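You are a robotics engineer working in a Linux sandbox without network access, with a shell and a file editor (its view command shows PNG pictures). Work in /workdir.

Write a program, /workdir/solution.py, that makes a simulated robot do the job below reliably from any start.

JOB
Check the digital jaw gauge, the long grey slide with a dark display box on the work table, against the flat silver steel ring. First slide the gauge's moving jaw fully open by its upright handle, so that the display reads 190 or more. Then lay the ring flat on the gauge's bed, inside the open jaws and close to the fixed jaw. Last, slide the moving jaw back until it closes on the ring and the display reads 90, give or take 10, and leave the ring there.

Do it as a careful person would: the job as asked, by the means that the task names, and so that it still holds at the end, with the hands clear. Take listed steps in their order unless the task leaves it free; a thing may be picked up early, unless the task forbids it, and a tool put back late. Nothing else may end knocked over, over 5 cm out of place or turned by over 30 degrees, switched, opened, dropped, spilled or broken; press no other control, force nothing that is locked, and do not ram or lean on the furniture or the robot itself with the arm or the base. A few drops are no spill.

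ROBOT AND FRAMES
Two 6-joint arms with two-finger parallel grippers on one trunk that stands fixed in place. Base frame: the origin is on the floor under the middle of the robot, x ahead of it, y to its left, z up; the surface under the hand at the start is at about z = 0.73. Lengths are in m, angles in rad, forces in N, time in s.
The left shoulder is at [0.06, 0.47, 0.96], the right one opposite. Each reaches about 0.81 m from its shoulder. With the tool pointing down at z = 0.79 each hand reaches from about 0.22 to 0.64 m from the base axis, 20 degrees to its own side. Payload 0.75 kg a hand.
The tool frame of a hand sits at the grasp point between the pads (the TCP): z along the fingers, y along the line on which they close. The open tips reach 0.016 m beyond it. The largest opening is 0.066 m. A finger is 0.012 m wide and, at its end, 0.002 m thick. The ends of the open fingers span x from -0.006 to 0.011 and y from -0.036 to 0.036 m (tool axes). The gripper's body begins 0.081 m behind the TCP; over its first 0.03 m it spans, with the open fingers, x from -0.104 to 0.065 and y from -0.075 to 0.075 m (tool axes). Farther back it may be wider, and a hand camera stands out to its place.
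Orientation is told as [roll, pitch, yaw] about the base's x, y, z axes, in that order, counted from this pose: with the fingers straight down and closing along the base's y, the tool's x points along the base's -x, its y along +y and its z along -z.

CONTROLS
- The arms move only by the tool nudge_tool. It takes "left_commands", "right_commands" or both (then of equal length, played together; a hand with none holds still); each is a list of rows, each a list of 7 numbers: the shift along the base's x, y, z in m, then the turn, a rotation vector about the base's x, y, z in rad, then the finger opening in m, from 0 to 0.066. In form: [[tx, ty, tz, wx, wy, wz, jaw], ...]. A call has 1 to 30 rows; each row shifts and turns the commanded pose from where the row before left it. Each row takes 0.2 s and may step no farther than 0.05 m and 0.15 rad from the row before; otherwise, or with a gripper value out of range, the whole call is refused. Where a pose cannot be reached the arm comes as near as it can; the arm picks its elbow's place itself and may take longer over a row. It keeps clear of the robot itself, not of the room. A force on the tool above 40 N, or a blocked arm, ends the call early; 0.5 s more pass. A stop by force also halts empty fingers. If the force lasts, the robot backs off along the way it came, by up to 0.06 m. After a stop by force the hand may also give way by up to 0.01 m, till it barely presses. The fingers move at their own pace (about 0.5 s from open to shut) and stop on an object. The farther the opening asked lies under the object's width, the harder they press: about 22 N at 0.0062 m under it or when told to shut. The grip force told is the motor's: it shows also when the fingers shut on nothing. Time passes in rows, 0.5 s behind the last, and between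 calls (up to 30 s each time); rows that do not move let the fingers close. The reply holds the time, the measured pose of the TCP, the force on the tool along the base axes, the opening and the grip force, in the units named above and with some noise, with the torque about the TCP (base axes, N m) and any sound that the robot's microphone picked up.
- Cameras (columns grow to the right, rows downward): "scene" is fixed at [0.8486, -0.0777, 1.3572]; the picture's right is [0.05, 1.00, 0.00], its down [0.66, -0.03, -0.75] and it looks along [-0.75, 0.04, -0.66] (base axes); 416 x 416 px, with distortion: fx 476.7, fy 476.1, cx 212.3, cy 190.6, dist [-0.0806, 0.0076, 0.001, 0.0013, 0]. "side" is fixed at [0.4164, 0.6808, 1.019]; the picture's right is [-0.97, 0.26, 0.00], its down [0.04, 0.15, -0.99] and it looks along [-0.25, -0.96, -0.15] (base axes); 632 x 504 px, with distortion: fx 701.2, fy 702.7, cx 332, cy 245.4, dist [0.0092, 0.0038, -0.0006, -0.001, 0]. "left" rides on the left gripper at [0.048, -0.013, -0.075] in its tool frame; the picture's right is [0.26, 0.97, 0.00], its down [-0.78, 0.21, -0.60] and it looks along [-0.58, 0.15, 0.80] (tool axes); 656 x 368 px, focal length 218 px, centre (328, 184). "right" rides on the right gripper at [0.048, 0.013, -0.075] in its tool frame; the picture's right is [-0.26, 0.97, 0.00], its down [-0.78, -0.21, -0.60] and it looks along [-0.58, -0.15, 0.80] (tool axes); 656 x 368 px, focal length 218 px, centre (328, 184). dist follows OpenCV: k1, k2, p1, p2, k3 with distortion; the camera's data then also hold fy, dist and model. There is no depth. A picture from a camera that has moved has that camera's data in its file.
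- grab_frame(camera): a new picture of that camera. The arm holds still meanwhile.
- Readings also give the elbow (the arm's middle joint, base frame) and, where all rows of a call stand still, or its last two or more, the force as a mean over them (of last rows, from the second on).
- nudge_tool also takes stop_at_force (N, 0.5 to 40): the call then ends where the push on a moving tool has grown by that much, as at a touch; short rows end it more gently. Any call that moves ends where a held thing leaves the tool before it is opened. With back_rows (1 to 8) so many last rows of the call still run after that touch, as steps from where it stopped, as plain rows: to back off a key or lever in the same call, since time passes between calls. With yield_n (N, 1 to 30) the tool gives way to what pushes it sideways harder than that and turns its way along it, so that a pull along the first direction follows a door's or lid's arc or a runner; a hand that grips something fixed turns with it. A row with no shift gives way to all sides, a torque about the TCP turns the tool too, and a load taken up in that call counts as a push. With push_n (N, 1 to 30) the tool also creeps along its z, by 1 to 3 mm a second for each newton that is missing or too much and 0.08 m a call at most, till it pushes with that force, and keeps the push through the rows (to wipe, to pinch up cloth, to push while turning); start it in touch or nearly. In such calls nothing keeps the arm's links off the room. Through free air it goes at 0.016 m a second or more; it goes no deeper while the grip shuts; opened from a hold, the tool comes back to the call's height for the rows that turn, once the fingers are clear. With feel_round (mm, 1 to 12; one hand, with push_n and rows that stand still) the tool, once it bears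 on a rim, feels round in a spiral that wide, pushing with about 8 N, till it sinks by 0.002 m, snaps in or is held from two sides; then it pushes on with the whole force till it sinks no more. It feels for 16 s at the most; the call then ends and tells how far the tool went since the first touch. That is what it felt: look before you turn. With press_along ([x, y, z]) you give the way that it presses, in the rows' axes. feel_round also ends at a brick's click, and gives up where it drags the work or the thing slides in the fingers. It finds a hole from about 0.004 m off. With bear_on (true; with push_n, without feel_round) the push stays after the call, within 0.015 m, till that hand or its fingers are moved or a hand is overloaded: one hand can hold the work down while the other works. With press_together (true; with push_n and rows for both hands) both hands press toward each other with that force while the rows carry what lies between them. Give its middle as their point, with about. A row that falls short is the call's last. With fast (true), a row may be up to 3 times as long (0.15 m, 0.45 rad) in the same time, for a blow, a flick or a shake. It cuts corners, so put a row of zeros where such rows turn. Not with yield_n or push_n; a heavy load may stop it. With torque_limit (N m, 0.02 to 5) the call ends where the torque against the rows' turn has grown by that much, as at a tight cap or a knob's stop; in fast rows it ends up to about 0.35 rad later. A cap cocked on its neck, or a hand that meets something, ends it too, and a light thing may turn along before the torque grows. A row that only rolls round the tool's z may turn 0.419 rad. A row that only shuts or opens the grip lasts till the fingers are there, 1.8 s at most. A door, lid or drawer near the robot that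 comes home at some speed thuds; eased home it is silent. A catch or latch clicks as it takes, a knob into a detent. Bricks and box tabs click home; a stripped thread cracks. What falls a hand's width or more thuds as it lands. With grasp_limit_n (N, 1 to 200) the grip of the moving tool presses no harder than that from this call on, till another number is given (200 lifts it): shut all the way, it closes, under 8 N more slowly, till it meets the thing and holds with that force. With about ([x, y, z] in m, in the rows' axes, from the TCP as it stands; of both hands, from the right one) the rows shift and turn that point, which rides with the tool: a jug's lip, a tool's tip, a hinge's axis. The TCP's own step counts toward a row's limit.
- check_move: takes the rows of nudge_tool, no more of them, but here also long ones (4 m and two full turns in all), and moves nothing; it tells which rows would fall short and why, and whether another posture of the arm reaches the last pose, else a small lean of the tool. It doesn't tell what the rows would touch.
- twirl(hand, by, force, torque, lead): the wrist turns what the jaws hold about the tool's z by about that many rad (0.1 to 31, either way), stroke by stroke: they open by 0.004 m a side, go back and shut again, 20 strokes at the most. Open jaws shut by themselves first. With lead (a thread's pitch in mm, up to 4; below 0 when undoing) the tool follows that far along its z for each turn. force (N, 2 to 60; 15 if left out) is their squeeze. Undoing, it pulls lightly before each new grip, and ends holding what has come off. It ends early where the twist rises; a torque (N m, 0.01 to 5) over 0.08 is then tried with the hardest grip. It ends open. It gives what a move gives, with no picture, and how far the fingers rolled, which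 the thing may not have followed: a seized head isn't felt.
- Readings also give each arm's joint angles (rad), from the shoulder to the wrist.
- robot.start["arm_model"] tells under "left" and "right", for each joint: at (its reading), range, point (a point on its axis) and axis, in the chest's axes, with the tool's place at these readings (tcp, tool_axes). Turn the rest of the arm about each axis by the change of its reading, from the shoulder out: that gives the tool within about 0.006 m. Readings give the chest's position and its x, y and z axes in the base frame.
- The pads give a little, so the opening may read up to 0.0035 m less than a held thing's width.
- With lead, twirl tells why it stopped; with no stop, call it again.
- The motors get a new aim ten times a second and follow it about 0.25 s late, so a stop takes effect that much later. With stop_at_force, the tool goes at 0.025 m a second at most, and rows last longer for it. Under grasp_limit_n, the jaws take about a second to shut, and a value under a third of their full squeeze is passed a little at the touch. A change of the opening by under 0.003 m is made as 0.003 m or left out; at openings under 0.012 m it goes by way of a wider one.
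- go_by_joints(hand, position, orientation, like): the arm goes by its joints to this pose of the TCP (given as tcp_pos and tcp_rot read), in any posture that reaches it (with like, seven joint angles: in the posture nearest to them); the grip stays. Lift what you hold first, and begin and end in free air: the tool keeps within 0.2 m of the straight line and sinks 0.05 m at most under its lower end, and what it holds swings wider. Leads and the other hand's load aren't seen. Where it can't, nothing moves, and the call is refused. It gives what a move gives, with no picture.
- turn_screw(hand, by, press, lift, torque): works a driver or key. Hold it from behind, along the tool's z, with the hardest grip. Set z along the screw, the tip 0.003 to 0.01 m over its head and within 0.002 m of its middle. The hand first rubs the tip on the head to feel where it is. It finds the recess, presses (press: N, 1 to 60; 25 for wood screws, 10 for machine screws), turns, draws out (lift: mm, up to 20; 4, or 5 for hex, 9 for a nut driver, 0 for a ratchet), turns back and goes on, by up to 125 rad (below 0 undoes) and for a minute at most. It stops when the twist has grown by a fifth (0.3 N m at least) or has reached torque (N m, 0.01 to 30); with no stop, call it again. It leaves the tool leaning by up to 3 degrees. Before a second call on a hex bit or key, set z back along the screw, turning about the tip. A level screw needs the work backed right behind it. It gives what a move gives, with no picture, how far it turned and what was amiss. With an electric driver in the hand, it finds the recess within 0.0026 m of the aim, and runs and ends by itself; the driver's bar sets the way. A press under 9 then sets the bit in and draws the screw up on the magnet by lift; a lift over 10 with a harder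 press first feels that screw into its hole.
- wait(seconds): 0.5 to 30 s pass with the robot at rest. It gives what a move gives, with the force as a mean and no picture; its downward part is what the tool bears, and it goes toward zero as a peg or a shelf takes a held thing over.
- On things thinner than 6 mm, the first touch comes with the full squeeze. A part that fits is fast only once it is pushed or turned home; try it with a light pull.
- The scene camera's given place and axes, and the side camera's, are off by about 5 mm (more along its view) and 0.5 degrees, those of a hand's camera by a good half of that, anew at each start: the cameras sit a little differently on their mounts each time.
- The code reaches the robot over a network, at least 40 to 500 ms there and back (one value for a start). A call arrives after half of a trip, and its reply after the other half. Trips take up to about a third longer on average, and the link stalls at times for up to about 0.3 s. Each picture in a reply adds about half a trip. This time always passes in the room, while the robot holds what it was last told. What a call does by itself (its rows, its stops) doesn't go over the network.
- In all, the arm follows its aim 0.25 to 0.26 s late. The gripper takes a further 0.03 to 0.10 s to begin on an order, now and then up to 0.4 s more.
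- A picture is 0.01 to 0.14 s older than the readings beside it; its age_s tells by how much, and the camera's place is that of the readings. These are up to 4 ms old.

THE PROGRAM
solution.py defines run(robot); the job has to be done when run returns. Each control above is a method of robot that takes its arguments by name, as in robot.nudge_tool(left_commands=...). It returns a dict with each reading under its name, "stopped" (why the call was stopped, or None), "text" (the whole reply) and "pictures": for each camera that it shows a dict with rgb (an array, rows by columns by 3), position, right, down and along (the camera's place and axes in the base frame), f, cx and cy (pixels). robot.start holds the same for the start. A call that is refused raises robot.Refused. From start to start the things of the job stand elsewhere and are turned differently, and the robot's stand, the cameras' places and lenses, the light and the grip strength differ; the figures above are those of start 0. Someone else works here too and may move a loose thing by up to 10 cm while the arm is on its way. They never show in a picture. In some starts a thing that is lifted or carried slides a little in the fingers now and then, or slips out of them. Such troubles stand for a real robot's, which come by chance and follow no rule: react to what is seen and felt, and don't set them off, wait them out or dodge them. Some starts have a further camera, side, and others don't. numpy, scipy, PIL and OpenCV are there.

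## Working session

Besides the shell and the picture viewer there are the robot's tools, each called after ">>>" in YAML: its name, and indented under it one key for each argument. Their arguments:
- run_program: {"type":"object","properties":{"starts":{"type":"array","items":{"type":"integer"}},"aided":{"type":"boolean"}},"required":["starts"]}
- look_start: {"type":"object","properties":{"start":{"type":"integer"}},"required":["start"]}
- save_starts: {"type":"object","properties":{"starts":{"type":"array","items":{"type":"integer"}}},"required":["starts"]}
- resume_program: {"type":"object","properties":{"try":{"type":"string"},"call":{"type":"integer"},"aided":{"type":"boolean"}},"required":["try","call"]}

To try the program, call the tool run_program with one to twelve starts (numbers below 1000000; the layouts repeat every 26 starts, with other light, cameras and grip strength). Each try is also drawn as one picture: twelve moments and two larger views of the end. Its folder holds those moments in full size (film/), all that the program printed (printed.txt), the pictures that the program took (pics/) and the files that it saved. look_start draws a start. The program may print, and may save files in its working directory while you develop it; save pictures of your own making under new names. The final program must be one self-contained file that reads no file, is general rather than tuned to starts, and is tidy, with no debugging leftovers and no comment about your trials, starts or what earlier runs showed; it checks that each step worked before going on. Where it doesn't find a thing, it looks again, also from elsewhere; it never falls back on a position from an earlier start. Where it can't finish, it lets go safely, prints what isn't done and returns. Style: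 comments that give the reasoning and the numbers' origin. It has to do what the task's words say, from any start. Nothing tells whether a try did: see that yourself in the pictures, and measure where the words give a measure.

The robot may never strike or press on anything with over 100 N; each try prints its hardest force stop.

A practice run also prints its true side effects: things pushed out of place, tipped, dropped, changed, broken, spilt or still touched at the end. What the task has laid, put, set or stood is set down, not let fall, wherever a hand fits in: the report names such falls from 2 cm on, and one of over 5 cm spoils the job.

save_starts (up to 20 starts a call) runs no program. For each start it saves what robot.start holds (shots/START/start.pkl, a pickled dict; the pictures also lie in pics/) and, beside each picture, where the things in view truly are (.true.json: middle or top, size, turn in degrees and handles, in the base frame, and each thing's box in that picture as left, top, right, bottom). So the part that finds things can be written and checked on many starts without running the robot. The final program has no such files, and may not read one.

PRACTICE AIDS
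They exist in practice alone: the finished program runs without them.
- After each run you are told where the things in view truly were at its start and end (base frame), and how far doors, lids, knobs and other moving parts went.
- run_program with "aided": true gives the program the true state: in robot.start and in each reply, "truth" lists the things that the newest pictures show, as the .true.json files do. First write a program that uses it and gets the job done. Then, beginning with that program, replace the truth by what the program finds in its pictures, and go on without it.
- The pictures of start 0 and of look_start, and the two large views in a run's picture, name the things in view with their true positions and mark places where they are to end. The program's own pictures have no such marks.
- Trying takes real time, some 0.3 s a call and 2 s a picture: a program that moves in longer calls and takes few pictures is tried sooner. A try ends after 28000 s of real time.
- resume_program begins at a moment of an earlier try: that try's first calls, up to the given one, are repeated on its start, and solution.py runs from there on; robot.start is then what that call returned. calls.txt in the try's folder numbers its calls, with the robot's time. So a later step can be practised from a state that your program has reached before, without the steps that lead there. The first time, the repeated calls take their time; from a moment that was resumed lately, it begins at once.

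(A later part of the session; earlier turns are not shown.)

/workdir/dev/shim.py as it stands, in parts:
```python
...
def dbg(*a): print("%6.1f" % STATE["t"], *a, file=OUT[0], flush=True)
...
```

```bash
cd /workdir; cat > dev/g.sh <<'E'
#!/bin/bash
# usage: g.sh run [pattern]
grep -E "${2:-stroke|leg ask|carry \[|drag|PRINT|survey}" /workdir/runs/$1/dbg.txt | sed -e 's/  */ /g' | cut -c1-${3:-170}
E
chmod +x dev/g.sh; dev/g.sh 015_start19; echo; dev/g.sh 015_start20
```

```text
 6.8 survey ring q 0.96 [153.3 187.6 -3.8] [0.2927 0.0272 0.7482] tilt [5.9 9.9] gap 10.0 TRUE ring [151.6 187.1 -4. ] tilt 0 gap 10.0
 6.8 stroke right yaw 10 lean 30 to 0.074 [1.9 1.3 1.9 6.4 inf inf inf] [inf 3.9 3.3 3.7 4.2 4. 3.6]
 32.2 leg ask 52.0 moved 50.8 gap 61.9 trail 2.0 TRUE ring [151.6 187.1 -4. ] tilt 0 gap 61.3
 34.1 leg ask 16.1 moved 13.2 gap 75.1 trail 1.2 TRUE ring [151.6 187.1 -4. ] tilt 0 gap 74.6
 44.4 survey ring q 0.96 [153.3 187.6 -3.8] [0.2926 0.0272 0.7482] tilt [ 4.5 10.5] gap 76.0 TRUE ring [151.6 187.1 -4. ] tilt 0 gap 74.9
 44.4 stroke left yaw -10 lean 25 to 0.200 [1.4 1.1 1. 0.9 0.9 1. 1.1] [inf 2.4 2.1 2. 1.8 1.7 1.4]
 63.1 leg ask 52.0 moved 60.0 gap 134.8 trail 2.0 TRUE ring [151.6 187.1 -4. ] tilt 0 gap 135.1
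 65.6 leg ask 50.0 moved 55.6 gap 190.4 trail 0.0 TRUE ring [151.6 187.1 -4. ] tilt 0 gap 190.5
 67.5 leg ask 12.6 moved 9.7 gap 200.2 trail 0.0 TRUE ring [151.6 187.1 -4. ] tilt 0 gap 200.0
 76.3 survey ring q 0.96 [153.2 187.5 -3.9] [0.2927 0.0271 0.7481] tilt [ 5. 11.1] gap 200.0 TRUE ring [151.6 187.1 -4. ] tilt 0 gap 200.0
 102.5 carry [100.6 192. -18.8] M 1.09
 105.6 carry [ 99.4 194.4 -5.6] M 1.09
 112.4 carry [102.5 191.5 79.7] M 1.05
 118.0 carry [-8.4 -0.9 71.9] M 1.48
 122.5 carry [-9.4 -2.6 53.1] M 1.49
 124.3 carry [-10.8 -1.7 49.5] M 1.49
 126.2 carry [-13.9 -2. 47.5] M 1.49
 128.2 carry [-12. -0.7 46.8] M 1.49
 133.6 carry [-3.7 0.3 36.9] M 1.48
 139.7 carry [-0.2 2. -1. ] M 1.47
 142.7 drag [-1. -0.6 -6.4]
 157.4 survey ring q 0.89 [55.7 -1.7 16.8] [ 0.4997 -0.0225 0.7688] tilt [13.4 3.8] gap 200.0 TRUE ring [54.3 -2.9 18. ] tilt 0 gap 200.0
 157.4 stroke left yaw 0 lean 20 to 0.090 [0.9 0.8 0.7 0.7 0.7 0.7 0.8] [inf 1.1 1.2 1.2 1.3 1.5 0.9]
 176.1 leg ask 52.0 moved 56.6 gap 141.9 trail 2.0 TRUE ring [54.3 -2.9 18. ] tilt 0 gap 142.7
 178.2 leg ask 39.9 moved 43.8 gap 98.2 trail 0.0 TRUE ring [51.4 -2.2 18. ] tilt 0 gap 96.6
 180.0 PRINT Setback: stopped in row 3 (left hand): the force on the tool passed its limit at 40 N (the readings are from after the stop); the commanded pose is now the m
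 191.8 survey ring q 0.88 [45.8 -2.1 17.4] [ 0.5025 -0.032 0.7694] tilt [13.8 3.2] gap 90.0 TRUE ring [44.1 -2.6 18. ] tilt 0 gap 89.4
 191.8 PRINT Done: the jaw is closed on the ring.

 6.1 survey ring q 0.98 [149.3 219.2 -3.9] [ 0.3024 -0.022 0.7481] tilt [16.2 -0.3] gap 10.0 TRUE ring [147.4 217.8 -4. ] tilt 0 gap 10.0
 6.1 stroke right yaw 10 lean 35 to 0.105 [2.2 1.5 1.5 2.2 6.7 inf inf] [ inf 6.8 5.1 4.2 4.4 6.3 10.3]
 28.0 leg ask 52.0 moved 50.9 gap 61.3 trail 2.0 TRUE ring [147.4 217.8 -4. ] tilt 0 gap 61.0
 30.0 leg ask 33.2 moved 31.5 gap 92.8 trail 1.1 TRUE ring [147.4 217.8 -4. ] tilt 0 gap 92.2
 31.7 leg ask 17.4 moved 14.4 gap 107.1 trail 1.7 TRUE ring [147.4 217.8 -4. ] tilt 0 gap 106.7
 41.0 survey ring q 0.98 [149.4 219.3 -3.8] [ 0.3023 -0.0219 0.7482] tilt [16.8 -0.5] gap 108.0 TRUE ring [147.4 217.8 -4. ] tilt 0 gap 106.9
 41.0 stroke left yaw -20 lean 30 to 0.200 [2. 1.6 1.4 1.3 1.3 1.4 1.6] [inf 3.5 3.2 3. 2.8 2.7 2. ]
 58.4 leg ask 52.0 moved 51.3 gap 158.9 trail 2.0 TRUE ring [147.4 217.8 -4. ] tilt 0 gap 159.0
 60.1 leg ask 29.9 moved 30.1 gap 189.0 trail 0.7 TRUE ring [147.4 217.8 -4. ] tilt 0 gap 189.7
 61.8 leg ask 14.0 moved 10.4 gap 199.3 trail 0.0 TRUE ring [147.4 217.8 -4. ] tilt 0 gap 200.0
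 70.5 survey ring q 0.98 [149.5 219.2 -3.8] [ 0.3023 -0.0218 0.7482] tilt [17.3 0.3] gap 200.0 TRUE ring [147.4 217.8 -4. ] tilt 0 gap 200.0
 92.5 carry [ 94. 226.2 -17.2] M 1.10
 94.2 carry [ 94.7 226.4 -6.2] M 1.10
 98.5 carry [ 93.9 222.4 80.7] M 1.07
 105.1 carry [-2. -0.2 71.4] M 1.43
 107.5 carry [-0.9 1. 38.2] M 1.43
 111.0 carry [ 0.1 -1.5 9.5] M 1.43
 113.6 drag [-1. -0.7 -0.3]
 114.7 PRINT Setback: stopped in row 1 (right hand): the force on the tool passed its limit at 40 N (the readings are from after the stop); the commanded pose is now the 
 125.6 survey ring q 0.81 [55.1 -1.9 17.4] [ 0.539 -0.064 0.7694] tilt [12.1 2.9] gap 200.0 TRUE ring [54.6 -1.9 18. ] tilt 0 gap 200.0
 125.6 stroke left yaw -20 lean 35 to 0.090 [2.4 2. 1.8 1.7 1.8 1.9 2.5] [inf 3.3 3.4 3.6 3.7 3.8 2.5]
 145.5 leg ask 52.0 moved 50.1 gap 149.5 trail 2.0 TRUE ring [54.6 -1.9 18. ] tilt 0 gap 149.5
 147.6 leg ask 49.3 moved 48.5 gap 100.9 trail 1.9 TRUE ring [54.6 -1.9 18. ] tilt 0 gap 100.8
 149.3 leg ask 14.7 moved 12.5 gap 88.5 trail 0.8 TRUE ring [44.4 -1.6 18. ] tilt 0 gap 87.5
 158.8 survey ring q 0.81 [44.5 -1.7 18.5] [ 0.5412 -0.0744 0.7705] tilt [13.5 -1.5] gap 88.0 TRUE ring [44.4 -1.6 18. ] tilt 0 gap 87.4
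 158.8 PRINT Done: the jaw is closed on the ring.
```

```bash
cd /workdir; awk '$1>=112 && $1<=147' runs/015_start19/dbg.txt | grep -vE "grab_frame|register|offsets" | sed -e 's/  */ /g' | cut -c1-210; echo; awk '$1>=175 && $1<=181' runs/015_start19/dbg.txt | grep -vE "grab_frame|register|offsets" | sed -e 's/  */ /g' | cut -c1-210; echo;  awk '$1>=104 && $1<=118' runs/015_start20/dbg.txt | grep -vE "grab_frame|register|offsets" | sed -e 's/  */ /g' | cut -c1-210; awk '$1>=145 && $1<=152' runs/015_start20/dbg.txt | grep -vE "grab_frame|register|offsets" | sed -e 's/  */ /g' | cut -c1-210
```

```text
 112.4 #71 left [0.2767, 0.0496, 0.8481] F [-0.2, -3.6, -0.3] w 0.0207 32.8
 112.4 follow left 1 way [-1 1 1 1 -1 -1] short [ 4.5 3.2 -7.3 -6. 5.1 6. ] fric [ 1.8 23.3 12.6 1.5 6. 6.9] droop [-15.7 35. 13.4 -37. -69. 53. ] err [-0.4 -2.1 0.9 -0.1 -5.6 -0.5] True
 112.4 ring q 0.68 [157.5 189.5 97.7] tilt [-20.3 16.6] moved [ 0.5 -0.2 -0.5] in tool [ 0.5 -34.3 0. ] [-328.4 8. -944.5] TRUE ring [153.3 185.6 92. ] tilt 1 gap 200.0
 112.4 carry [102.5 191.5 79.7] M 1.05
 116.8 #73 left [0.5021, -0.0063, 0.8454] F [-22.0, 28.5, -5.0] w 0.0207 32.9
 116.8 follow left 15 way [-1 1 -1 1 1 -1] short [ 5.4 -11. 3.3 30.3 10.8 -25.5] fric [ 1.5 24.9 12.6 1.5 6. 6.9] droop [-11.5 36.7 6. -43. -63.9 58.9] err [ -7.7 -4.1 3.5 -5.6 24.3 -22.6] True
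 118.0 #74 left [0.4971, -0.0108, 0.849] F [-22.0, 29.1, -6.4] w 0.0207 33.1
 118.0 follow left 1 way [ 1 1 -1 1 1 -1] short [ 0.1 -2.9 3.7 10.2 0.8 -8.4] fric [ 1.5 24.9 11. 1.5 6. 6.9] droop [ -6.1 25.7 7.7 -23. -53.1 38.9] err [-1.9 -0.6 -0.1 -1.5 8.6 -6.9] True
 118.0 ring q 0.65 [46.6 -2.9 89.9] tilt [ -7.7 -13.9] moved [-0. -0.1 -0.4] in tool [ 0.6 -34.5 0.4] [-322.7 2.2 -946.5] TRUE ring [42. -3.1 90. ] tilt 2 gap 200.0
 118.0 carry [-8.4 -0.9 71.9] M 1.48
 120.3 #76 left [0.4957, -0.0072, 0.8186] F [8.0, -12.0, -3.2] w 0.0207 32.9
 120.3 follow left 4 way [-1 1 1 1 -1 -1] short [ -1. -10.1 -18.2 3. 4.5 -3. ] fric [ 1.6 24.9 11. 1.5 6. 6.9] droop [ -6. 22.8 11.4 -12.8 -52.3 30.5] err [ 2.9 -3.4 12.5 -19.4 -12.6 -0.1] True
 121.4 #77 left [0.5002, -0.0121, 0.8364] F [-20.2, 26.0, -6.4] w 0.0207 32.5
 121.4 follow left 1 way [-1 1 -1 1 1 -1] short [ 1.4 6.1 5.1 -3.5 -4.7 5.4] fric [ 2.1 24.9 4. 1.5 3.7 6.9] droop [ -6.5 12.7 0.2 -9.8 -50. 27.4] err [-0.9 0.4 -5.3 5.2 1.8 1.8] True
 122.5 #78 left [0.4988, -0.0103, 0.8298] F [6.4, -6.3, -1.7] w 0.0207 33.1
 122.5 follow left 1 way [ 1 1 1 -1 -1 1] short [ -0.8 -5.2 6.2 4. -7.4 -13. ] fric [ 2.1 24.9 4. 1.5 1.5 6.9] droop [ -5.1 18.8 5.3 -13.4 -52.5 32.8] err [ 0.1 -0.7 1.3 -2.3 -1.2 -12.8] True
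 122.5 ring q 0.62 [45.6 -4.6 71.1] tilt [ 6. -2.2] moved [ 0.1 -0.1 -0.1] in tool [ 0.5 -34.5 0.5] [-315.5 1.4 -948.9] TRUE ring [42.7 -4.3 71. ] tilt 2 gap 200.0
 122.5 carry [-9.4 -2.6 53.1] M 1.49
 124.3 #80 left [0.4988, -0.0114, 0.8255] F [6.9, -9.9, -2.1] w 0.0207 33.1
 124.3 follow left 2 way [-1 1 1 1 -1 -1] short [ -1. -0. -8.3 4.6 5.5 -10.1] fric [ 1.7 24.9 7.1 1.5 5.2 2. ] droop [ -5.4 13.6 8.4 -9.4 -56.2 24.7] err [ 0.4 -0.6 2.4 -1.2 0.9 -6.1] True
 124.3 ring q 0.66 [44.2 -3.7 67.5] tilt [16.8 -8.4] moved [-0.5 0.3 0.5] in tool [ 0.9 -34.3 -0.2] [-330.1 -5.8 -943.9] TRUE ring [41.7 -4.1 67. ] tilt 2 gap 200.0
 124.3 carry [-10.8 -1.7 49.5] M 1.49
 126.2 #82 left [0.5005, -0.0139, 0.823] F [11.4, -16.3, -1.5] w 0.0207 33.2
 126.2 follow left 2 way [-1 1 1 1 -1 -1] short [ 0.3 2.7 -8. 0.3 5.7 -1.4] fric [ 2.2 24.9 7.1 3.8 5.2 7. ] droop [ -6. 13.6 0.1 -7. -50.7 19.7] err [ 0.1 -0.4 0.8 0.6 0. -0. ] True
 126.2 ring q 0.77 [41.1 -4. 65.5] tilt [-5.3 17.9] moved [-0.2 0.3 0.6] in tool [ 1. -34. -0.8] [-314.3 5.3 -949.3] TRUE ring [38.6 -4.4 65. ] tilt 1 gap 200.0
 126.2 carry [-13.9 -2. 47.5] M 1.49
 128.2 #84 left [0.4984, -0.012, 0.8213] F [-0.7, -0.2, -4.4] w 0.0207 32.9
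 128.2 follow left 3 way [-1 1 1 1 1 -1] short [ -2.5 2. -6.3 -1.9 8.8 -10.1] fric [ 2.2 24.9 7.1 3.8 5.2 7. ] droop [ -5.7 16.3 -7.9 -6.8 -44.9 18.2] err [ 1.3 1.8 0.5 8.5 -0. -4.8] True
 128.2 ring q 0.76 [43. -2.7 64.8] tilt [-6.4 29.4] moved [0.1 0.2 0.5] in tool [ 0.7 -33.8 -1.3] [-298.8 20.4 -954.1] TRUE ring [41. -2.9 65. ] tilt 2 gap 200.0
 128.2 carry [-12. -0.7 46.8] M 1.49
 130.2 #86 left [0.5007, -0.0064, 0.8295] F [6.2, -8.7, -2.2] w 0.0207 33.4
 130.2 follow left 3 way [-1 1 -1 -1 1 -1] short [ 3.9 1.3 23.3 -4.7 -18.3 21.1] fric [ 2.2 24.9 7.1 3.8 6. 7. ] droop [ -8.2 18.3 -14.2 -8.6 -36.9 8.1] err [-2.6 0. -7.9 0.2 2.5 10.2] True
 131.3 #87 left [0.4959, -0.0048, 0.8116] F [12.8, -15.3, -4.2] w 0.0206 33.0
 131.3 follow left 1 way [ 1 1 1 -1 -1 1] short [ -2.1 -4.1 -24.7 6.3 19.6 -13. ] fric [ 2.2 24.9 4. 6. 6. 7. ] droop [ -4.3 19.6 2.7 -11.2 -55.3 28.1] err [ 2.1 -1.4 10. -6.4 -2.7 -3.6] True
 132.4 #88 left [0.4994, -0.0095, 0.8315] F [-10.3, 12.0, -4.4] w 0.0207 33.1
 132.4 follow left 1 way [-1 1 -1 1 1 -1] short [ 0.4 5.2 21.6 -7.9 -13. 4.5] fric [ 1.5 24.9 4. 6. 1.5 2. ] droop [ -5.7 15.6 -17.3 -4.9 -40.2 20.1] err [-1.1 2.8 -9.9 14. 3.3 -0.6] True
 133.6 #89 left [0.4957, -0.0036, 0.8133] F [11.0, -15.0, -4.3] w 0.0206 32.9
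 133.6 follow left 1 way [-1 1 1 -1 -1 1] short [ 1.2 -4. -16.6 -4.3 6.1 -2.9] fric [ 1.5 24.9 4. 2.1 1.5 2. ] droop [ -5.3 20.7 2.7 -8.8 -53.2 24.6] err [ 2.2 -2.5 8.3 -7.7 -12.8 -2.9] True
 133.6 ring q 0.74 [51.3 -1.7 54.9] tilt [ 12.2 -17.3] moved [-0.1 -0.3 -1. ] in tool [ 1.1 -34.1 -0.4] [-292.3 5.9 -956.3] TRUE ring [49.5 -1.8 55. ] tilt 1 gap 200.0
 133.6 carry [-3.7 0.3 36.9] M 1.48
 136.2 #91 left [0.4905, -0.001, 0.7766] F [15.2, -19.3, -7.6] w 0.0206 32.6
 136.2 follow left 6 way [-1 1 1 -1 -1 1] short [-3.3 -6.3 -9.2 5.3 2. -4.7] fric [ 1.5 24.9 4. 4.2 1.5 2. ] droop [ -4.2 16.7 -13.9 -11. -47.1 21.7] err [ 2.9 -1.5 6.8 -12. -4.8 0.9] True
 137.4 #92 left [0.494, -0.0063, 0.7875] F [-10.3, 12.4, -6.2] w 0.0207 32.5
 137.4 follow left 1 way [-1 1 -1 1 1 -1] short [-2.1 1.9 9.1 -3.1 -2.2 -1.2] fric [ 1.5 24.9 4. 4.2 1.5 2. ] droop [ -7.5 10.5 -23.1 -5.7 -45.1 17. ] err [-0. 3. -4.1 9.1 3.2 -0.3] True
 138.5 #93 left [0.4958, -0.004, 0.787] F [8.3, -12.1, -4.4] w 0.0207 33.2
 138.5 follow left 1 way [-1 1 1 -1 -1 -1] short [ 2.9 1.4 8.9 -5.5 -2.1 5.6] fric [ 1.5 24.9 4. 2.7 1.5 2.6] droop [ -9.6 12.3 -14. -7.2 -47.2 16.4] err [-2. 0.9 -3.6 7.7 1.5 0.4] True
 139.7 #94 left [0.4928, 0.0007, 0.7758] F [19.2, -23.4, -7.5] w 0.0207 33.3
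 139.7 follow left 1 way [ 1 1 1 -1 -1 1] short [ 2.4 -3.2 -17.9 2. 10.8 -1.7] fric [ 1.5 24.9 8.4 5.4 2.6 2.6] droop [ -6.8 13.7 -9.6 -10. -48.3 22. ] err [ 0.9 -3.6 7.6 -8.4 -5.9 -0.7] True
 139.7 ring q 0.62 [54.8 -0. 17. ] tilt [-23.9 -8.3] moved [-0.1 -0.1 -0.2] in tool [ 1.2 -34.2 -0.2] [-282.3 4.8 -959.3] TRUE ring [54.8 -1. 18. ] tilt 0 gap 200.0
 139.7 carry [-0.2 2. -1. ] M 1.47
 141.2 #96 left [0.498, -0.0026, 0.7906] F [-19.1, 22.2, -3.8] w 0.0207 33.3
 141.2 follow left 1 way [-1 1 -1 1 1 -1] short [ 0.6 27.5 -4.9 -1.8 2.3 -6. ] fric [ 2.7 24.9 8.4 5.4 2.6 2. ] droop [ -5.5 10.5 -27.4 -8. -37.5 20.8] err [ -2.5 3.1 -15.9 22.4 13.6 -6.1] False
 142.7 #97 left [0.4959, 0.0011, 0.7818] F [-1.4, 1.1, 0.2] w 0.0207 32.9
 142.7 follow left 3 way [-1 1 -1 -1 1 -1] short [ 0.7 16. -12.1 1.5 0.4 -6.4] fric [ 2.7 24.9 8.4 5.4 2.6 2. ] droop [ -5.5 10.5 -27.4 -8. -37.5 20.8] err [-0.4 -0.6 -6.2 4.6 3.4 -6.3] False
 142.7 ring q 0.72 [55.3 -3.1 24.4] tilt [11.6 9.1] moved [ 0. 0. -0.] in tool [ 1.2 -34.2 -0.2] [-280.8 6.6 -959.7] TRUE ring [54.1 -3.9 25. ] tilt 1 gap 200.0
 142.7 drag [-1. -0.6 -6.4]
 144.6 #99 left [0.4963, 0.0011, 0.7815] F [-3.9, 3.4, 1.1] w 0.0456 0.0
 146.9 #100 left [0.4864, 0.0022, 0.8337] F [19.1, -21.9, -6.0] w 0.0456 0.0
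 146.9 follow left 7 way [ 1 -1 1 -1 1 1] short [ -1.7 11.5 23.7 2.8 -14. 1.6] fric [ 2.7 24.9 8.4 5.4 2.6 2. ] droop [ -5.5 10.5 -27.4 -8. -37.5 20.8] err [ -2.9 4.1 -14.9 14.1 16.3 0.5] False

 176.1 #119 left [0.4632, 0.0665, 0.8344] F [-14.1, 14.9, 4.9] w 0.0273 33.3
 176.1 follow left 6 way [ 1 1 -1 1 1 -1] short [-6.1 -3.4 1.4 4. 4.3 -9.4] fric [ 2.8 27.7 16. 6. 5.4 4. ] droop [ -7.7 36.4 2.3 -36.2 -63.7 50.5] err [1.6 2.9 1.1 3.5 3. 0.8] False
 176.1 leg ask 52.0 moved 56.6 gap 141.9 trail 2.0 TRUE ring [54.3 -2.9 18. ] tilt 0 gap 142.7
 178.2 #121 left [0.4735, 0.0223, 0.8347] F [-14.3, 15.6, 8.3] w 0.0273 32.8
 178.2 follow left 4 way [ 1 1 -1 1 1 -1] short [ -7. -3.1 0.5 8.6 6.1 -12.4] fric [ 2.8 27.7 16. 6. 5.4 4. ] droop [ -7.7 36.4 2.3 -36.2 -63.7 50.5] err [1.6 3.1 0.9 3.3 7.1 0.8] False
 178.2 leg ask 39.9 moved 43.8 gap 98.2 trail 0.0 TRUE ring [51.4 -2.2 18. ] tilt 0 gap 96.6
 180.0 #123 left [0.4755, 0.0149, 0.8342] F [10.5, -16.5, 5.8] w 0.0272 33.1 stopped in row 3 (left hand): the force on the tool passed its limit at 40 N (the readings are from after the stop); the commanded po
 180.0 PRINT Setback: stopped in row 3 (left hand): the force on the tool passed its limit at 40 N (the readings are from after the stop); the commanded pose is now the measured one

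 104.1 #67 right [0.5369, -0.0436, 0.8457] F [-27.9, -25.3, -5.8] w 0.0198 20.8
 104.1 follow right 22 way [-1 1 -1 -1 1 1] short [ -0. 20.4 -30.4 2.7 28.4 -12.2] fric [ 4.5 20.5 5.4 6. 6. 8. ] droop [ 3.6 -24.1 4.3 -8.4 -15.9 2.8] err [ -0.7 -0.5 -3.9 -14.6 13.3 7.5] True
 105.1 #68 right [0.5356, -0.0439, 0.8397] F [-28.2, -26.3, -6.1] w 0.0198 21.1
 105.1 follow right 1 way [-1 1 -1 1 1 -1] short [ 0.6 -2.4 -1.5 -4.9 2. 9.1] fric [ 4.5 30.5 5.4 6. 6. 8. ] droop [ 3.6 -14.1 -15.7 -5.7 4.1 -9.3] err [ 0.6 -0.2 2.1 0.4 -3.8 -7.7] True
 105.1 ring q 0.72 [53. -2.2 89.4] tilt [-11. 8.4] moved [ 0.5 -0.1 -0.5] in tool [ 2.2 -34.6 0.8] [-320.2 -19.5 -947.2] TRUE ring [50.2 -3. 88. ] tilt 1 gap 200.0
 105.1 carry [-2. -0.2 71.4] M 1.43
 107.5 #70 right [0.5345, -0.0422, 0.8077] F [-20.3, -18.5, -1.5] w 0.0198 21.0
 107.5 follow right 6 way [-1 1 1 1 -1 1] short [ 1. -5.1 2.5 -6. -3. 8.1] fric [ 4.5 30.5 5.4 3.5 6. 3.4] droop [ 4.2 -16.5 -17.3 -8.1 6.1 -4.8] err [ 0.8 0.3 2.7 1.8 -7.2 -5.3] True
 107.5 ring q 0.65 [54.1 -1. 56.2] tilt [22.8 -5.8] moved [-0.7 0. 0.4] in tool [ 2.7 -34.3 0.2] [-330.7 -25.9 -943.4] TRUE ring [51.6 -1.3 56. ] tilt 2 gap 200.0
 107.5 carry [-0.9 1. 38.2] M 1.43
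 110.0 #72 right [0.5358, -0.0369, 0.781] F [3.1, 2.7, 0.0] w 0.0198 20.5
 110.0 follow right 6 way [ 1 1 1 -1 -1 1] short [-5.6 6.1 -3. 4.1 14.4 -4.3] fric [ 4.5 30.5 6.7 3.5 6. 7.5] droop [ 5.2 -21.6 -16. -14.2 3.1 -0.7] err [ -0.1 -4.5 -3.8 -11. 14.3 -4.6] True
 111.0 #73 right [0.535, -0.0395, 0.7784] F [-11.3, -10.7, -2.8] w 0.0198 20.8
 111.0 follow right 1 way [-1 1 -1 1 1 -1] short [-4.2 0.6 1.7 5.2 0.8 1. ] fric [ 1.7 30.5 6.7 1.5 6. 7.5] droop [ 2.4 -15.5 -19. -12.2 17.5 -5.1] err [ 0.7 -1.9 -1.2 1.7 5.8 -6.6] True
 111.0 ring q 0.50 [55.1 -3.5 27.5] tilt [ -3.3 -10.4] moved [ 1.2 -0.2 -0.2] in tool [ 1.8 -34.9 0.8] [-333. -29.1 -942.5] TRUE ring [54.3 -2.9 28. ] tilt 0 gap 200.0
 111.0 carry [ 0.1 -1.5 9.5] M 1.43
 112.6 #75 right [0.5333, -0.0409, 0.7692] F [-22.5, -23.0, 1.9] w 0.0196 21.1
 112.6 follow right 2 way [ 1 1 -1 -1 1 1] short [-0.4 6.5 -5.8 2.6 -4.6 -5.6] fric [ 3.8 30.5 5.8 4.1 6. 7. ] droop [ 0.3 -14.8 -18.2 -9.5 18.3 -4.6] err [ 0.6 1. -2.1 3. -1.2 5.1] False
 113.6 #76 right [0.5349, -0.0396, 0.7692] F [-11.4, -13.2, 7.6] w 0.0196 21.1
 113.6 follow right 1 way [ 1 1 -1 1 -1 -1] short [-0.7 -0.6 3.8 5.5 -0.2 3.4] fric [ 3.8 30.5 5.8 4.1 6. 7. ] droop [ 0.3 -14.8 -18.2 -9.5 18.3 -4.6] err [-1. -0.3 -1. 2.6 6.1 -5.3] False
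 113.6 ring q 0.00 [55.4 -3.1 18.3] tilt [-5.7 3.7] moved [0. 0. 0.] in tool [ 1.8 -34.9 0.8] [-333. -29.1 -942.5] TRUE ring [54.6 -1.9 18. ] tilt 0 gap 200.0
 113.6 ring q 0.00 [55.4 -3.1 18.3] tilt [-5.7 3.7] moved [0. 0. 0.] in tool [ 1.8 -34.9 0.8] [-333. -29.1 -942.5] TRUE ring [54.6 -1.9 18. ] tilt 0 gap 200.0
 113.6 drag [-1. -0.7 -0.3]
 114.7 #78 right [0.5381, -0.0462, 0.7699] F [17.3, 19.4, 0.9] w 0.0373 0.0 stopped in row 1 (right hand): the force on the tool passed its limit at 40 N (the readings are from after the stop); the commanded po
 114.7 PRINT Setback: stopped in row 1 (right hand): the force on the tool passed its limit at 40 N (the readings are from after the stop); the commanded pose is now the measured one
 116.9 #79 right [0.529, -0.0442, 0.8228] F [24.5, 23.1, -5.2] w 0.0444 0.1
 116.9 follow right 7 way [ 1 -1 1 -1 1 1] short [ -5.7 1.7 43.4 14.9 -31.1 -4.6] fric [ 3.8 30.5 5.8 4.1 6. 7. ] droop [ 0.3 -14.8 -18.2 -9.5 18.3 -4.6] err [ -3.7 -4.3 -15. -0.6 21.2 1.3] False
 145.5 #99 left [0.5176, 0.0414, 0.8279] F [-13.5, 17.4, 4.2] w 0.0255 21.2
 145.5 follow left 6 way [ 1 1 -1 1 1 -1] short [ 3. 3.2 -2.4 -13.6 -2.2 15.3] fric [ 1.5 20. 4. 3.4 1.5 2.6] droop [ -0.7 -19. -16.6 21.8 7.5 -23.9] err [ 0.2 -1.3 -0.3 -1.3 -6.4 2.3] False
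 145.5 leg ask 52.0 moved 50.1 gap 149.5 trail 2.0 TRUE ring [54.6 -1.9 18. ] tilt 0 gap 149.5
 147.6 #101 left [0.5288, -0.0062, 0.8273] F [-15.0, 22.6, 2.9] w 0.0253 21.0
 147.6 follow left 5 way [ 1 1 -1 1 1 -1] short [ 1.8 -0.2 2. -7. -2.2 8.4] fric [ 1.5 20. 4. 3.4 1.5 2.6] droop [ -0.7 -19. -16.6 21.8 7.5 -23.9] err [-0.3 -0.4 -0. -0.7 -3.4 2.1] False
 147.6 leg ask 49.3 moved 48.5 gap 100.9 trail 1.9 TRUE ring [54.6 -1.9 18. ] tilt 0 gap 100.8
 149.3 #103 left [0.5319, -0.0194, 0.8275] F [-18.9, 26.4, 5.0] w 0.0253 21.2
 149.3 follow left 3 way [ 1 1 -1 1 1 -1] short [ 1.9 4. -5.5 -2.8 0.2 2.5] fric [ 1.5 20. 4. 3.4 1.5 2.6] droop [ -0.7 -19. -16.6 21.8 7.5 -23.9] err [-0.1 -1.2 -0.4 -0.6 -2.4 -0.4] False
 149.3 leg ask 14.7 moved 12.5 gap 88.5 trail 0.8 TRUE ring [44.4 -1.6 18. ] tilt 0 gap 87.5
 150.8 #105 left [0.5301, -0.0212, 0.8252] F [-18.2, 23.2, 2.1] w 0.0504 0.1
```

```bash
cd /workdir; cat dev/t14.py; grep "follow left" runs/015_start19/dbg.txt | sed -e 's/  */ /g' | cut -c1-200 | head -24
```

```text
import sys; sys.path.insert(0,'/workdir/dev')
from sol import *
L=pickle.load(open(f'runs/{sys.argv[1]}/log.pkl','rb'))
class R: pass
rb=R(); rb.start=L[0][2]
arms={n:Arm(rb,n,[]) for n in('left','right')}
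aim={n:a.aim for n,a in arms.items()}
for i,(n,kw,rep) in enumerate(L[1:],1):
    if n=='nudge_tool':
        h='left' if 'left_commands' in kw else 'right'; a=arms[h]; m0=a.angles
        for r in kw[h+'_commands']: aim[h]=Pose(aim[h].p+r[:3],turn(r[3:6])@aim[h].R)
        for b in arms.values(): b.read(rep)
        qa=a.solve(aim[h],a.angles)[0]
        if int(sys.argv[2])<=i<=int(sys.argv[3]): print(i,h[0],a.pose.p.round(3),'dq',mm(a.angles-m0).round().astype(int),'lag',mm(qa-a.angles).round().astype(int),'cart',mm(difference(aim[h],a.pose)).round().astype(int),'F',np.round(rep[h+'_wrist_force']).astype(int),'T',rep[h+'_ft_torque'],'w%.0f'%(1000*a.width),'STOP' if rep['stopped'] else '')
        if rep['stopped']:
            for k,b in arms.items(): aim[k]=b.forward(b.angles)[0]
 3.5 follow left 12 way [-1 -1 -1 -1 1 -1] short [ 5.5 17.6 11.9 -2.1 -5.5 5.6] fric [ 3. 21. 8. 3. 3. 4.] droop [ 0. -20. 3. 0. -7. 0.] err [ 0.3 -0.9 -7.8 2. 24. 0. ] True
 51.3 follow left 17 way [ 1 1 -1 -1 1 1] short [ -6.3 -17.4 -12.4 -4.6 3. -2.9] fric [ 3. 21. 8. 3. 3. 4.] droop [ 5.5 -2.4 14.9 -2.1 -12.5 5.6] err [ 5.3 0.4 14.7 -18.3 -19.4 3.9] True
 52.4 follow left 1 way [-1 -1 -1 -1 1 -1] short [ -0.4 -15.5 -6.8 6.2 6.6 -2.1] fric [ 1.5 12.3 8. 3. 3. 2.6] droop [ 0.7 -11.1 2.5 -6.7 -9.5 4.1] err [ -0. -1. 10.8 -15.6 -4.6 1.8] True
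 53.5 follow left 1 way [-1 -1 -1 1 1 -1] short [-0.1 -7.1 9.7 -4.2 -1.9 3.9] fric [ 1.7 20. 8. 3. 3. 3.6] droop [ 0.5 -18.9 -4.3 -0.5 -2.9 3.1] err [-0.3 1.7 1.1 1.4 -2.6 2.3] True
 55.6 follow left 4 way [-1 1 1 -1 -1 -1] short [-0.4 1.7 -2.8 -6.8 -5.3 -1.7] fric [ 1.7 20. 8. 1.5 3. 3.6] droop [ 0.5 -26. 5.4 -3.3 -4.8 7. ] err [ 1.8 -0.8 0.7 -0.7 -8.5 -5. ] True
 58.6 follow left 8 way [-1 1 -1 -1 -1 1] short [ 2.8 5.4 -8.8 -2.7 8. 0.6] fric [ 1.7 20.9 6.6 4.9 5.6 3.6] droop [ 0.1 -25.2 4. -6.7 -7.4 5.3] err [-0.5 -1. -0.6 5. -0.6 -0.1] True
 63.1 follow left 6 way [-1 -1 1 -1 -1 1] short [ 7.1 9.4 -15.6 11.6 10. -3. ] fric [ 1.7 20.9 11. 4.9 5.6 3.9] droop [ 2.9 -19.8 -0.4 -9.4 0.6 5.6] err [-2.4 -4.6 -1.2 -1.4 7.6 -0.3] False
 65.6 follow left 6 way [-1 -1 1 -1 -1 1] short [ 6.8 5.6 -8.8 7. 3.3 -0.9] fric [ 1.7 20.9 11. 4.9 5.6 3.9] droop [ 2.9 -19.8 -0.4 -9.4 0.6 5.6] err [-1.7 -4.1 -0.6 -2.9 3.2 -2.2] False
 67.5 follow left 3 way [-1 -1 1 -1 -1 1] short [-0.4 0.1 -4.4 5.5 19.6 -2.3] fric [ 1.7 20.9 11. 4.9 5.6 3.9] droop [ 2.9 -19.8 -0.4 -9.4 0.6 5.6] err [-0.3 2.4 -0. 11.5 7.4 9.3] False
 71.6 follow left 7 way [ 1 -1 1 1 1 -1] short [ 2.7 12. -11.3 -15.8 -0.6 19.9] fric [ 1.7 20.9 11. 4.9 5.6 3.9] droop [ 2.9 -19.8 -0.4 -9.4 0.6 5.6] err [ 2.4 -2.5 -1.6 -0.6 -6.7 5.6] False
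 73.1 follow left 3 way [ 1 -1 1 1 1 -1] short [ 2.4 6.8 -1.9 -8.4 -1.1 17.4] fric [ 1.7 20.9 11. 4.9 5.6 3.9] droop [ 2.9 -19.8 -0.4 -9.4 0.6 5.6] err [ 0.5 -0.9 -2. -0.6 -0.8 8.6] True
 76.3 follow left 12 way [-1 -1 -1 1 1 -1] short [ 3.8 17.2 9.8 3.1 -4.3 -8.5] fric [ 1.7 20.9 11. 4.9 5.6 3.9] droop [ 5.2 -13. -2.4 -17.7 -0.5 23. ] err [ 0.2 -1.5 -7.2 -1.6 23.4 -12.5] True
 85.7 follow left 15 way [ 1 1 -1 -1 1 1] short [-13.2 -13.9 -11.9 18.2 -2.9 -15.5] fric [ 1.5 20.9 6.1 4.9 5.6 3.9] droop [ 8.8 4.2 2.5 -14.6 -4.9 14.4] err [ 3.3 -2.5 8.4 -24.9 10. 5.6] True
 86.8 follow left 1 way [-1 -1 -1 1 -1 -1] short [ -0.6 -10.4 7.5 1.5 3.3 0.6] fric [ 1.5 13.9 6.1 1.5 5.6 2. ] droop [-4.3 -2.8 -9.4 0.2 -7.7 0.8] err [-0.4 2.7 2.1 -0.3 0.8 3.1] True
 89.5 follow left 7 way [-1 1 1 -1 -1 1] short [ 1.9 -1. -11.7 7. 11.1 -8.7] fric [ 1.8 19.1 6.1 2.2 4. 2. ] droop [-4.6 -8. -1.9 1. -6.1 1.5] err [-0.3 -2.4 3.1 -0.2 0.4 -1.3] True
 90.7 follow left 1 way [ 1 1 -1 1 1 -1] short [ 2.4 -5.1 6.3 -6.6 -10. 11.7] fric [ 1.8 18.6 4. 1.5 4. 2. ] droop [ -2.7 -8.4 -11.5 7.2 5. -7.2] err [ -0.8 -0.8 1. -11. -3. 0.5] True
 93.0 follow left 4 way [-1 1 -1 -1 -1 1] short [ 3.1 6.3 -10.2 2. 4.9 -3.9] fric [ 3. 18.6 4. 1.5 1.5 2. ] droop [ -1.5 -13.5 -5.2 0.6 -2.5 4.5] err [-0.5 -2.5 -0.5 1.8 -0.6 -3.5] True
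 94.1 follow left 1 way [ 1 1 -1 1 1 -1] short [ 0.1 -4.1 5.3 0.3 0.2 -1.8] fric [ 1.5 18.6 4. 1.5 1.5 2. ] droop [ 0. -7.2 -15.4 2.6 2.4 0.6] err [-0.5 1.3 0.5 1.9 0.4 -1.5] True
 96.0 follow left 7 way [-1 1 -1 -1 -1 1] short [-15.2 65.1 -6.5 -51.9 -60.5 55.7] fric [ 1.6 18.6 4. 1.7 1.6 2.9] droop [ 0.1 -11.3 -10.1 2.7 2.6 -0.3] err [ 7. -0.2 -25.9 -9.2 -2.5 6.2] True
 97.1 follow left 1 way [-1 1 -1 -1 -1 1] short [ -0.5 44.2 -2.9 -34.2 -41.2 30.2] fric [ 6. 18.6 4. 6. 6. 8. ] droop [-10.6 8.7 -16.6 -12.9 -13.1 14.6] err [ 0.1 -1.4 -18.1 -2.3 -0.6 -12.2] True
 98.2 follow left 1 way [-1 1 -1 -1 -1 1] short [ 0. 24.9 3.6 -14.4 -17.7 14.5] fric [ 6. 18.6 4. 6. 6. 8. ] droop [-11.1 28.7 -19.5 -32.9 -33.1 34.6] err [ -1.2 2.4 -11.8 8.7 3.8 -4. ] True
 99.3 follow left 1 way [-1 1 1 -1 -1 1] short [ 1.3 8.6 -5.2 -0.7 -0.2 -1.1] fric [ 6. 18.6 4. 6. 6. 8. ] droop [-11.1 48.7 -15.8 -47.4 -50.8 49.1] err [-0.4 -0.7 -2.7 3.5 0.6 -2.9] True
 101.2 follow left 2 way [-1 1 -1 -1 1 1] short [ 2.4 2.7 -5.6 -4.8 0.2 6. ] fric [ 6. 18.6 4. 6. 6. 8. ] droop [ -9.8 57.2 -21.1 -48.1 -51. 48. ] err [ 0. -2.2 0.3 -3.7 -3.4 -0.4] False
 104.5 follow left 3 way [ 1 -1 -1 -1 1 -1] short [-7.9 -9.3 5.8 1.4 -3. 18.2] fric [ 6. 18.6 4. 6. 6. 8. ] droop [ -9.8 57.2 -21.1 -48.1 -51. 48. ] err [ 2.9 1.6 2.9 -13.2 1.6 24.6] True
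```

```bash
cd /workdir; awk '$1>=93 && $1<=105' runs/015_start19/dbg.txt | grep -vE "grab_frame|register|offsets|follow" | sed -e 's/  */ /g' | cut -c1-330; python3 dev/t14.py 015_start19 54 100 | cut -c1-200;  grep -hE "^ *[0-9.]+ +#[0-9]+ (left|right) .* w [0-9.]+ -?[0-9.]+ [a-zA-Z]" runs/015*/dbg.txt | sed -e 's/.* w [0-9.]* -\?[0-9.]* //' | sed -e 's/[0-9]\+/N/g' | sort | uniq -c | cut -c1-300
```

```text
 93.0 #55 left [0.2595, 0.0506, 0.7906] F [-4.5, 11.0, 5.5] w 0.0449 0.0
 94.1 #56 left [0.2595, 0.0468, 0.7896] F [-3.2, 13.6, 3.8] w 0.0449 0.0
 94.1 ring q 0.80 [152.4 186.8 -3. ] tilt [ 4.2 20.6] moved [-1.3 0.8 0.5] in tool [ -0.3 -32.8 42.4] [-324.3 7.7 -945.9] TRUE ring [151.6 187.1 -4. ] tilt 0 gap 200.0
 94.1 stage 0.04 miss [-0.3 -2.3 2.1] 23.7
 96.0 #58 left [0.2617, 0.0469, 0.782] F [-2.6, 5.9, 5.3] w 0.0449 0.2
 97.1 #59 left [0.2686, 0.0481, 0.7742] F [-4.2, 10.5, 6.4] w 0.0449 0.2
 98.2 #60 left [0.2699, 0.0443, 0.7679] F [-0.9, -0.6, 3.6] w 0.0449 0.1
 99.3 #61 left [0.2691, 0.0474, 0.7588] F [-0.3, -3.4, 6.3] w 0.0449 0.1
 99.3 ring q 0.90 [153.2 189.5 -1.2] tilt [7.2 5.6] moved [-2.8 0.1 1.8] in tool [ 1.8 -34.6 9.3] [-339.6 -20.5 -940.3] TRUE ring [151.6 187.1 -4. ] tilt 0 gap 200.0
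 99.3 stage 0.006 miss [ 0.2 -0.2 2.3] 20.6
 101.2 #63 left [0.2714, 0.0491, 0.75] F [-5.6, 13.5, 5.5] w 0.0451 0.0
 102.5 #64 left [0.2718, 0.049, 0.7501] F [-5.3, 11.6, 7.0] w 0.0207 32.7
 102.5 ring q 0.77 [155.6 190. -0.8] tilt [10.3 9.6] moved [ 0.1 2.9 -0.4] in tool [ 0.8 -34.2 -0.5] [-343.4 2.1 -939.2] TRUE ring [153.5 186.6 -4. ] tilt 0 gap 200.0
 102.5 carry [100.6 192. -18.8] M 1.09
 104.5 #66 left [0.2695, 0.0471, 0.7599] F [1.5, -0.8, -18.4] w 0.0207 32.6
55 l [0.259 0.051 0.791] dq [ -49  112   -7  -37 -119   19] lag [ -2  11 -19   1   1   3] cart [ 2 -5  0 -8 -2  5] F [-4 11  6] T [0.41, 0.02, 0.24] w45 
56 l [0.259 0.047 0.79 ] dq [  3  10 -16   2   5  -2] lag [  2   7 -14   4   4  -3] cart [ 0 -4  0 -2  0  0] F [-3 14  4] T [-0.45, 0.1, -0.07] w45 
58 l [0.262 0.047 0.782] dq [ -4  18   1 -19 -19  18] lag [-17  72 -21 -51 -60  58] cart [  9  -4 -26 -16  -4  11] F [-3  6  5] T [0.42, 0.02, 0.22] w45 
59 l [0.269 0.048 0.774] dq [-15  21  -4 -18 -19  26] lag [-17  72 -24 -53 -60  53] cart [  9  -4 -25 -18  -5   4] F [-4 10  6] T [0.42, 0.04, 0.22] w45 
60 l [0.27  0.044 0.768] dq [  0  19  -6 -20 -24  16] lag [-17  72 -20 -53 -57  57] cart [  8  -2 -26 -12  -2   8] F [-1 -1  4] T [0.36, 0.02, 0.27] w45 
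61 l [0.269 0.047 0.759] dq [ -1  16   9 -14 -17  16] lag [-16  76 -17 -54 -57  56] cart [  7   0 -29  -6   2   4] F [ 0 -3  6] T [0.41, 0.02, 0.23] w45 
63 l [0.271 0.049 0.75 ] dq [ -3  28 -18  -3  13  -5] lag [-13  79 -31 -59 -45  62] cart [  8  -2 -27  -6  -7   8] F [-6 14  6] T [-0.29, 0.06, -0.16] w45 
64 l [0.272 0.049 0.75 ] dq [ 0  1 -2 -1  3  0] lag [-13  78 -28 -58 -48  62] cart [  8  -2 -27  -8  -6   8] F [-5 12  7] T [-0.52, 0.2, -0.21] w21 
66 l [0.269 0.047 0.76 ] dq [ 14 -16 -10   2  40 -28] lag [-12  14 -29 -53 -48  58] cart [ 12 -16   4 -70 -26   7] F [  2  -1 -18] T [-0.22, -0.03, -0.3] w21 
67 l [0.272 0.048 0.762] dq [-10  -8   0  25  -2   9] lag [-13  12 -15 -64 -61  72] cart [ 12 -14   1 -71 -27   9] F [  2 -11 -16] T [0.42, -0.1, 0.01] w21 
69 l [0.282 0.042 0.85 ] dq [   7 -156  -66   46  209 -115] lag [-10  -8   1 -43 -62  58] cart [  9 -11   7 -76 -30  10] F [  1  -2 -16] T [-0.2, -0.1, -0.21] w21 
70 l [0.278 0.043 0.856] dq [  5 -23  14  10  -3  12] lag [-14  -4  14 -36 -75  46] cart [  8  -7   1 -68 -19   3] F [  4 -15 -13] T [0.45, -0.11, 0.01] w21 
71 l [0.277 0.05  0.848] dq [ -9   0  25  14 -15 -18] lag [-13  46   7 -42 -70  52] cart [  8  -3 -20 -24 -10   7] F [ 0 -4  0] T [0.64, -0.1, 0.16] w21 
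73 l [ 0.502 -0.006  0.845] dq [ -328   612 -1138   169   376  -679] lag [ -8  29 -18 -11 -47  26] cart [ 10  -4  -9 -32 -27  14] F [-22  28  -5] T [-0.07, -0.43, -0.18] w21 
74 l [ 0.497 -0.011  0.849] dq [  5   3 -22  21  20 -21] lag [ -4  26 -14 -11 -46  24] cart [  8  -4  -9 -29 -26  10] F [-22  29  -6] T [-0.11, -0.41, -0.12] w21 
76 l [ 0.496 -0.007  0.819] dq [-11  13  69  26 -71 -29] lag [ -8  16 -10  -8 -54  21] cart [ 10  -4  -3 -41 -31  10] F [  8 -12  -3] T [0.61, 0.08, 0.15] w21 
77 l [ 0.5   -0.012  0.836] dq [ -2  -6 -43   8  18 -12] lag [ -7  22 -13 -12 -51  26] cart [ 10  -4  -6 -36 -30  15] F [-20  26  -6] T [-0.08, -0.46, -0.08] w21 
78 l [ 0.499 -0.01   0.83 ] dq [ 2  5 11 -8 -3 20] lag [ -4  17   1 -11 -61  27] cart [  8  -5  -7 -38 -30   9] F [ 6 -6 -2] T [0.47, 0.27, 0.04] w21 
80 l [ 0.499 -0.011  0.825] dq [ -2   0  13   7 -21 -12] lag [ -8  16  -7  -3 -56  13] cart [  9  -5  -5 -39 -27   3] F [  7 -10  -2] T [0.46, 0.07, 0.1] w21 
82 l [ 0.5   -0.014  0.823] dq [ -3  -2  14  10 -32 -12] lag [ -8  19 -15  -3 -50  11] cart [ 10  -5  -4 -39 -27   4] F [ 11 -16  -2] T [0.35, 0.18, 0.13] w21 
84 l [ 0.498 -0.012  0.821] dq [-1 -1  4  7 10  3] lag [-10  21 -22  -5 -31   1] cart [ 10  -2  -4 -22 -21   2] F [-1  0 -4] T [-0.64, -0.35, -0.02] w21 
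86 l [ 0.501 -0.006  0.829] dq [ -7   0 -32   2  51 -35] lag [ -6  23 -12 -17 -49  22] cart [ 10  -3  -7 -28 -33  11] F [ 6 -9 -2] T [0.34, 0.15, 0.11] w21 
87 l [ 0.496 -0.005  0.812] dq [  6   4  51 -11 -39  35] lag [ -4  19 -32 -11 -42  22] cart [ 11  -8   2 -45 -38  11] F [ 13 -15  -4] T [0.52, 0.23, 0.1] w21 
88 l [ 0.499 -0.009  0.832] dq [ -2  -5 -54  15  36 -19] lag [ -7  24 -14  -7 -52  23] cart [  9  -5  -7 -37 -27  13] F [-10  12  -4] T [0.25, -0.24, -0.01] w21 
89 l [ 0.496 -0.004  0.813] dq [ -1   4  48  -4 -24   9] lag [ -6  20 -24 -15 -49  24] cart [ 11  -6  -1 -41 -40  12] F [ 11 -15  -4] T [0.44, 0.22, 0.1] w21 
91 l [ 0.49  -0.001  0.777] dq [   0    9  107   -5 -121   28] lag [ -9  14 -33 -10 -47  19] cart [ 14  -8   6 -54 -43  11] F [ 15 -19  -8] T [0.39, 0.21, 0.08] w21 
92 l [ 0.494 -0.006  0.787] dq [ -1  -2 -31  10  10  -6] lag [-11  16 -32  -5 -46  14] cart [ 14  -6   4 -52 -38  11] F [-10  12  -6] T [0.27, -0.16, 0.06] w21 
93 l [ 0.496 -0.004  0.787] dq [-5 -1  4  2 -2 -6] lag [ -8  17 -15 -15 -51  19] cart [ 12  -4  -2 -37 -37   9] F [  8 -12  -4] T [0.3, 0.14, 0.13] w21 
94 l [0.493 0.001 0.776] dq [  0   3  30  -8 -14   8] lag [ -3  14 -33 -13 -40  23] cart [ 11  -9   6 -47 -42  10] F [ 19 -23  -8] T [0.23, 0.24, 0.03] w21 
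96 l [ 0.498 -0.003  0.791] dq [-10  -5 -41  33  27 -15] lag [ -8  41 -55  -4 -33  13] cart [ 12  -7  -5 -38 -29  11] F [-19  22  -4] T [-0.09, -0.42, -0.11] w21 
97 l [0.496 0.001 0.782] dq [ 0 10  7 -3  4  0] lag [ -8  51 -48 -12 -34  12] cart [ 11  -4 -14 -22 -25   8] F [-1  1  0] T [0.33, 0.17, 0.1] w21 
99 l [0.496 0.001 0.782] dq [ 0  0  2 -1 -4 -1] lag [ -7  52 -50 -11 -31  14] cart [ 10  -4 -14 -21 -23  10] F [-4  3  1] T [0.26, 0.33, 0.12] w46 
100 l [0.486 0.002 0.834] dq [  13 -135   94   -5   22    9] lag [ -5  -3   5 -11 -49  24] cart [  8  -4   4 -40 -32  13] F [ 19 -22  -6] T [-0.35, -0.23, -0.11] w46 
      1 stopped in row N (left hand): the force on the tool passed its limit at N N (the readings are from after the stop); the commanded pose is now the measured one
      1 stopped in row N (right hand): the force on the tool passed its limit at N N (the readings are from after the stop); the commanded pose is now the measured one
```

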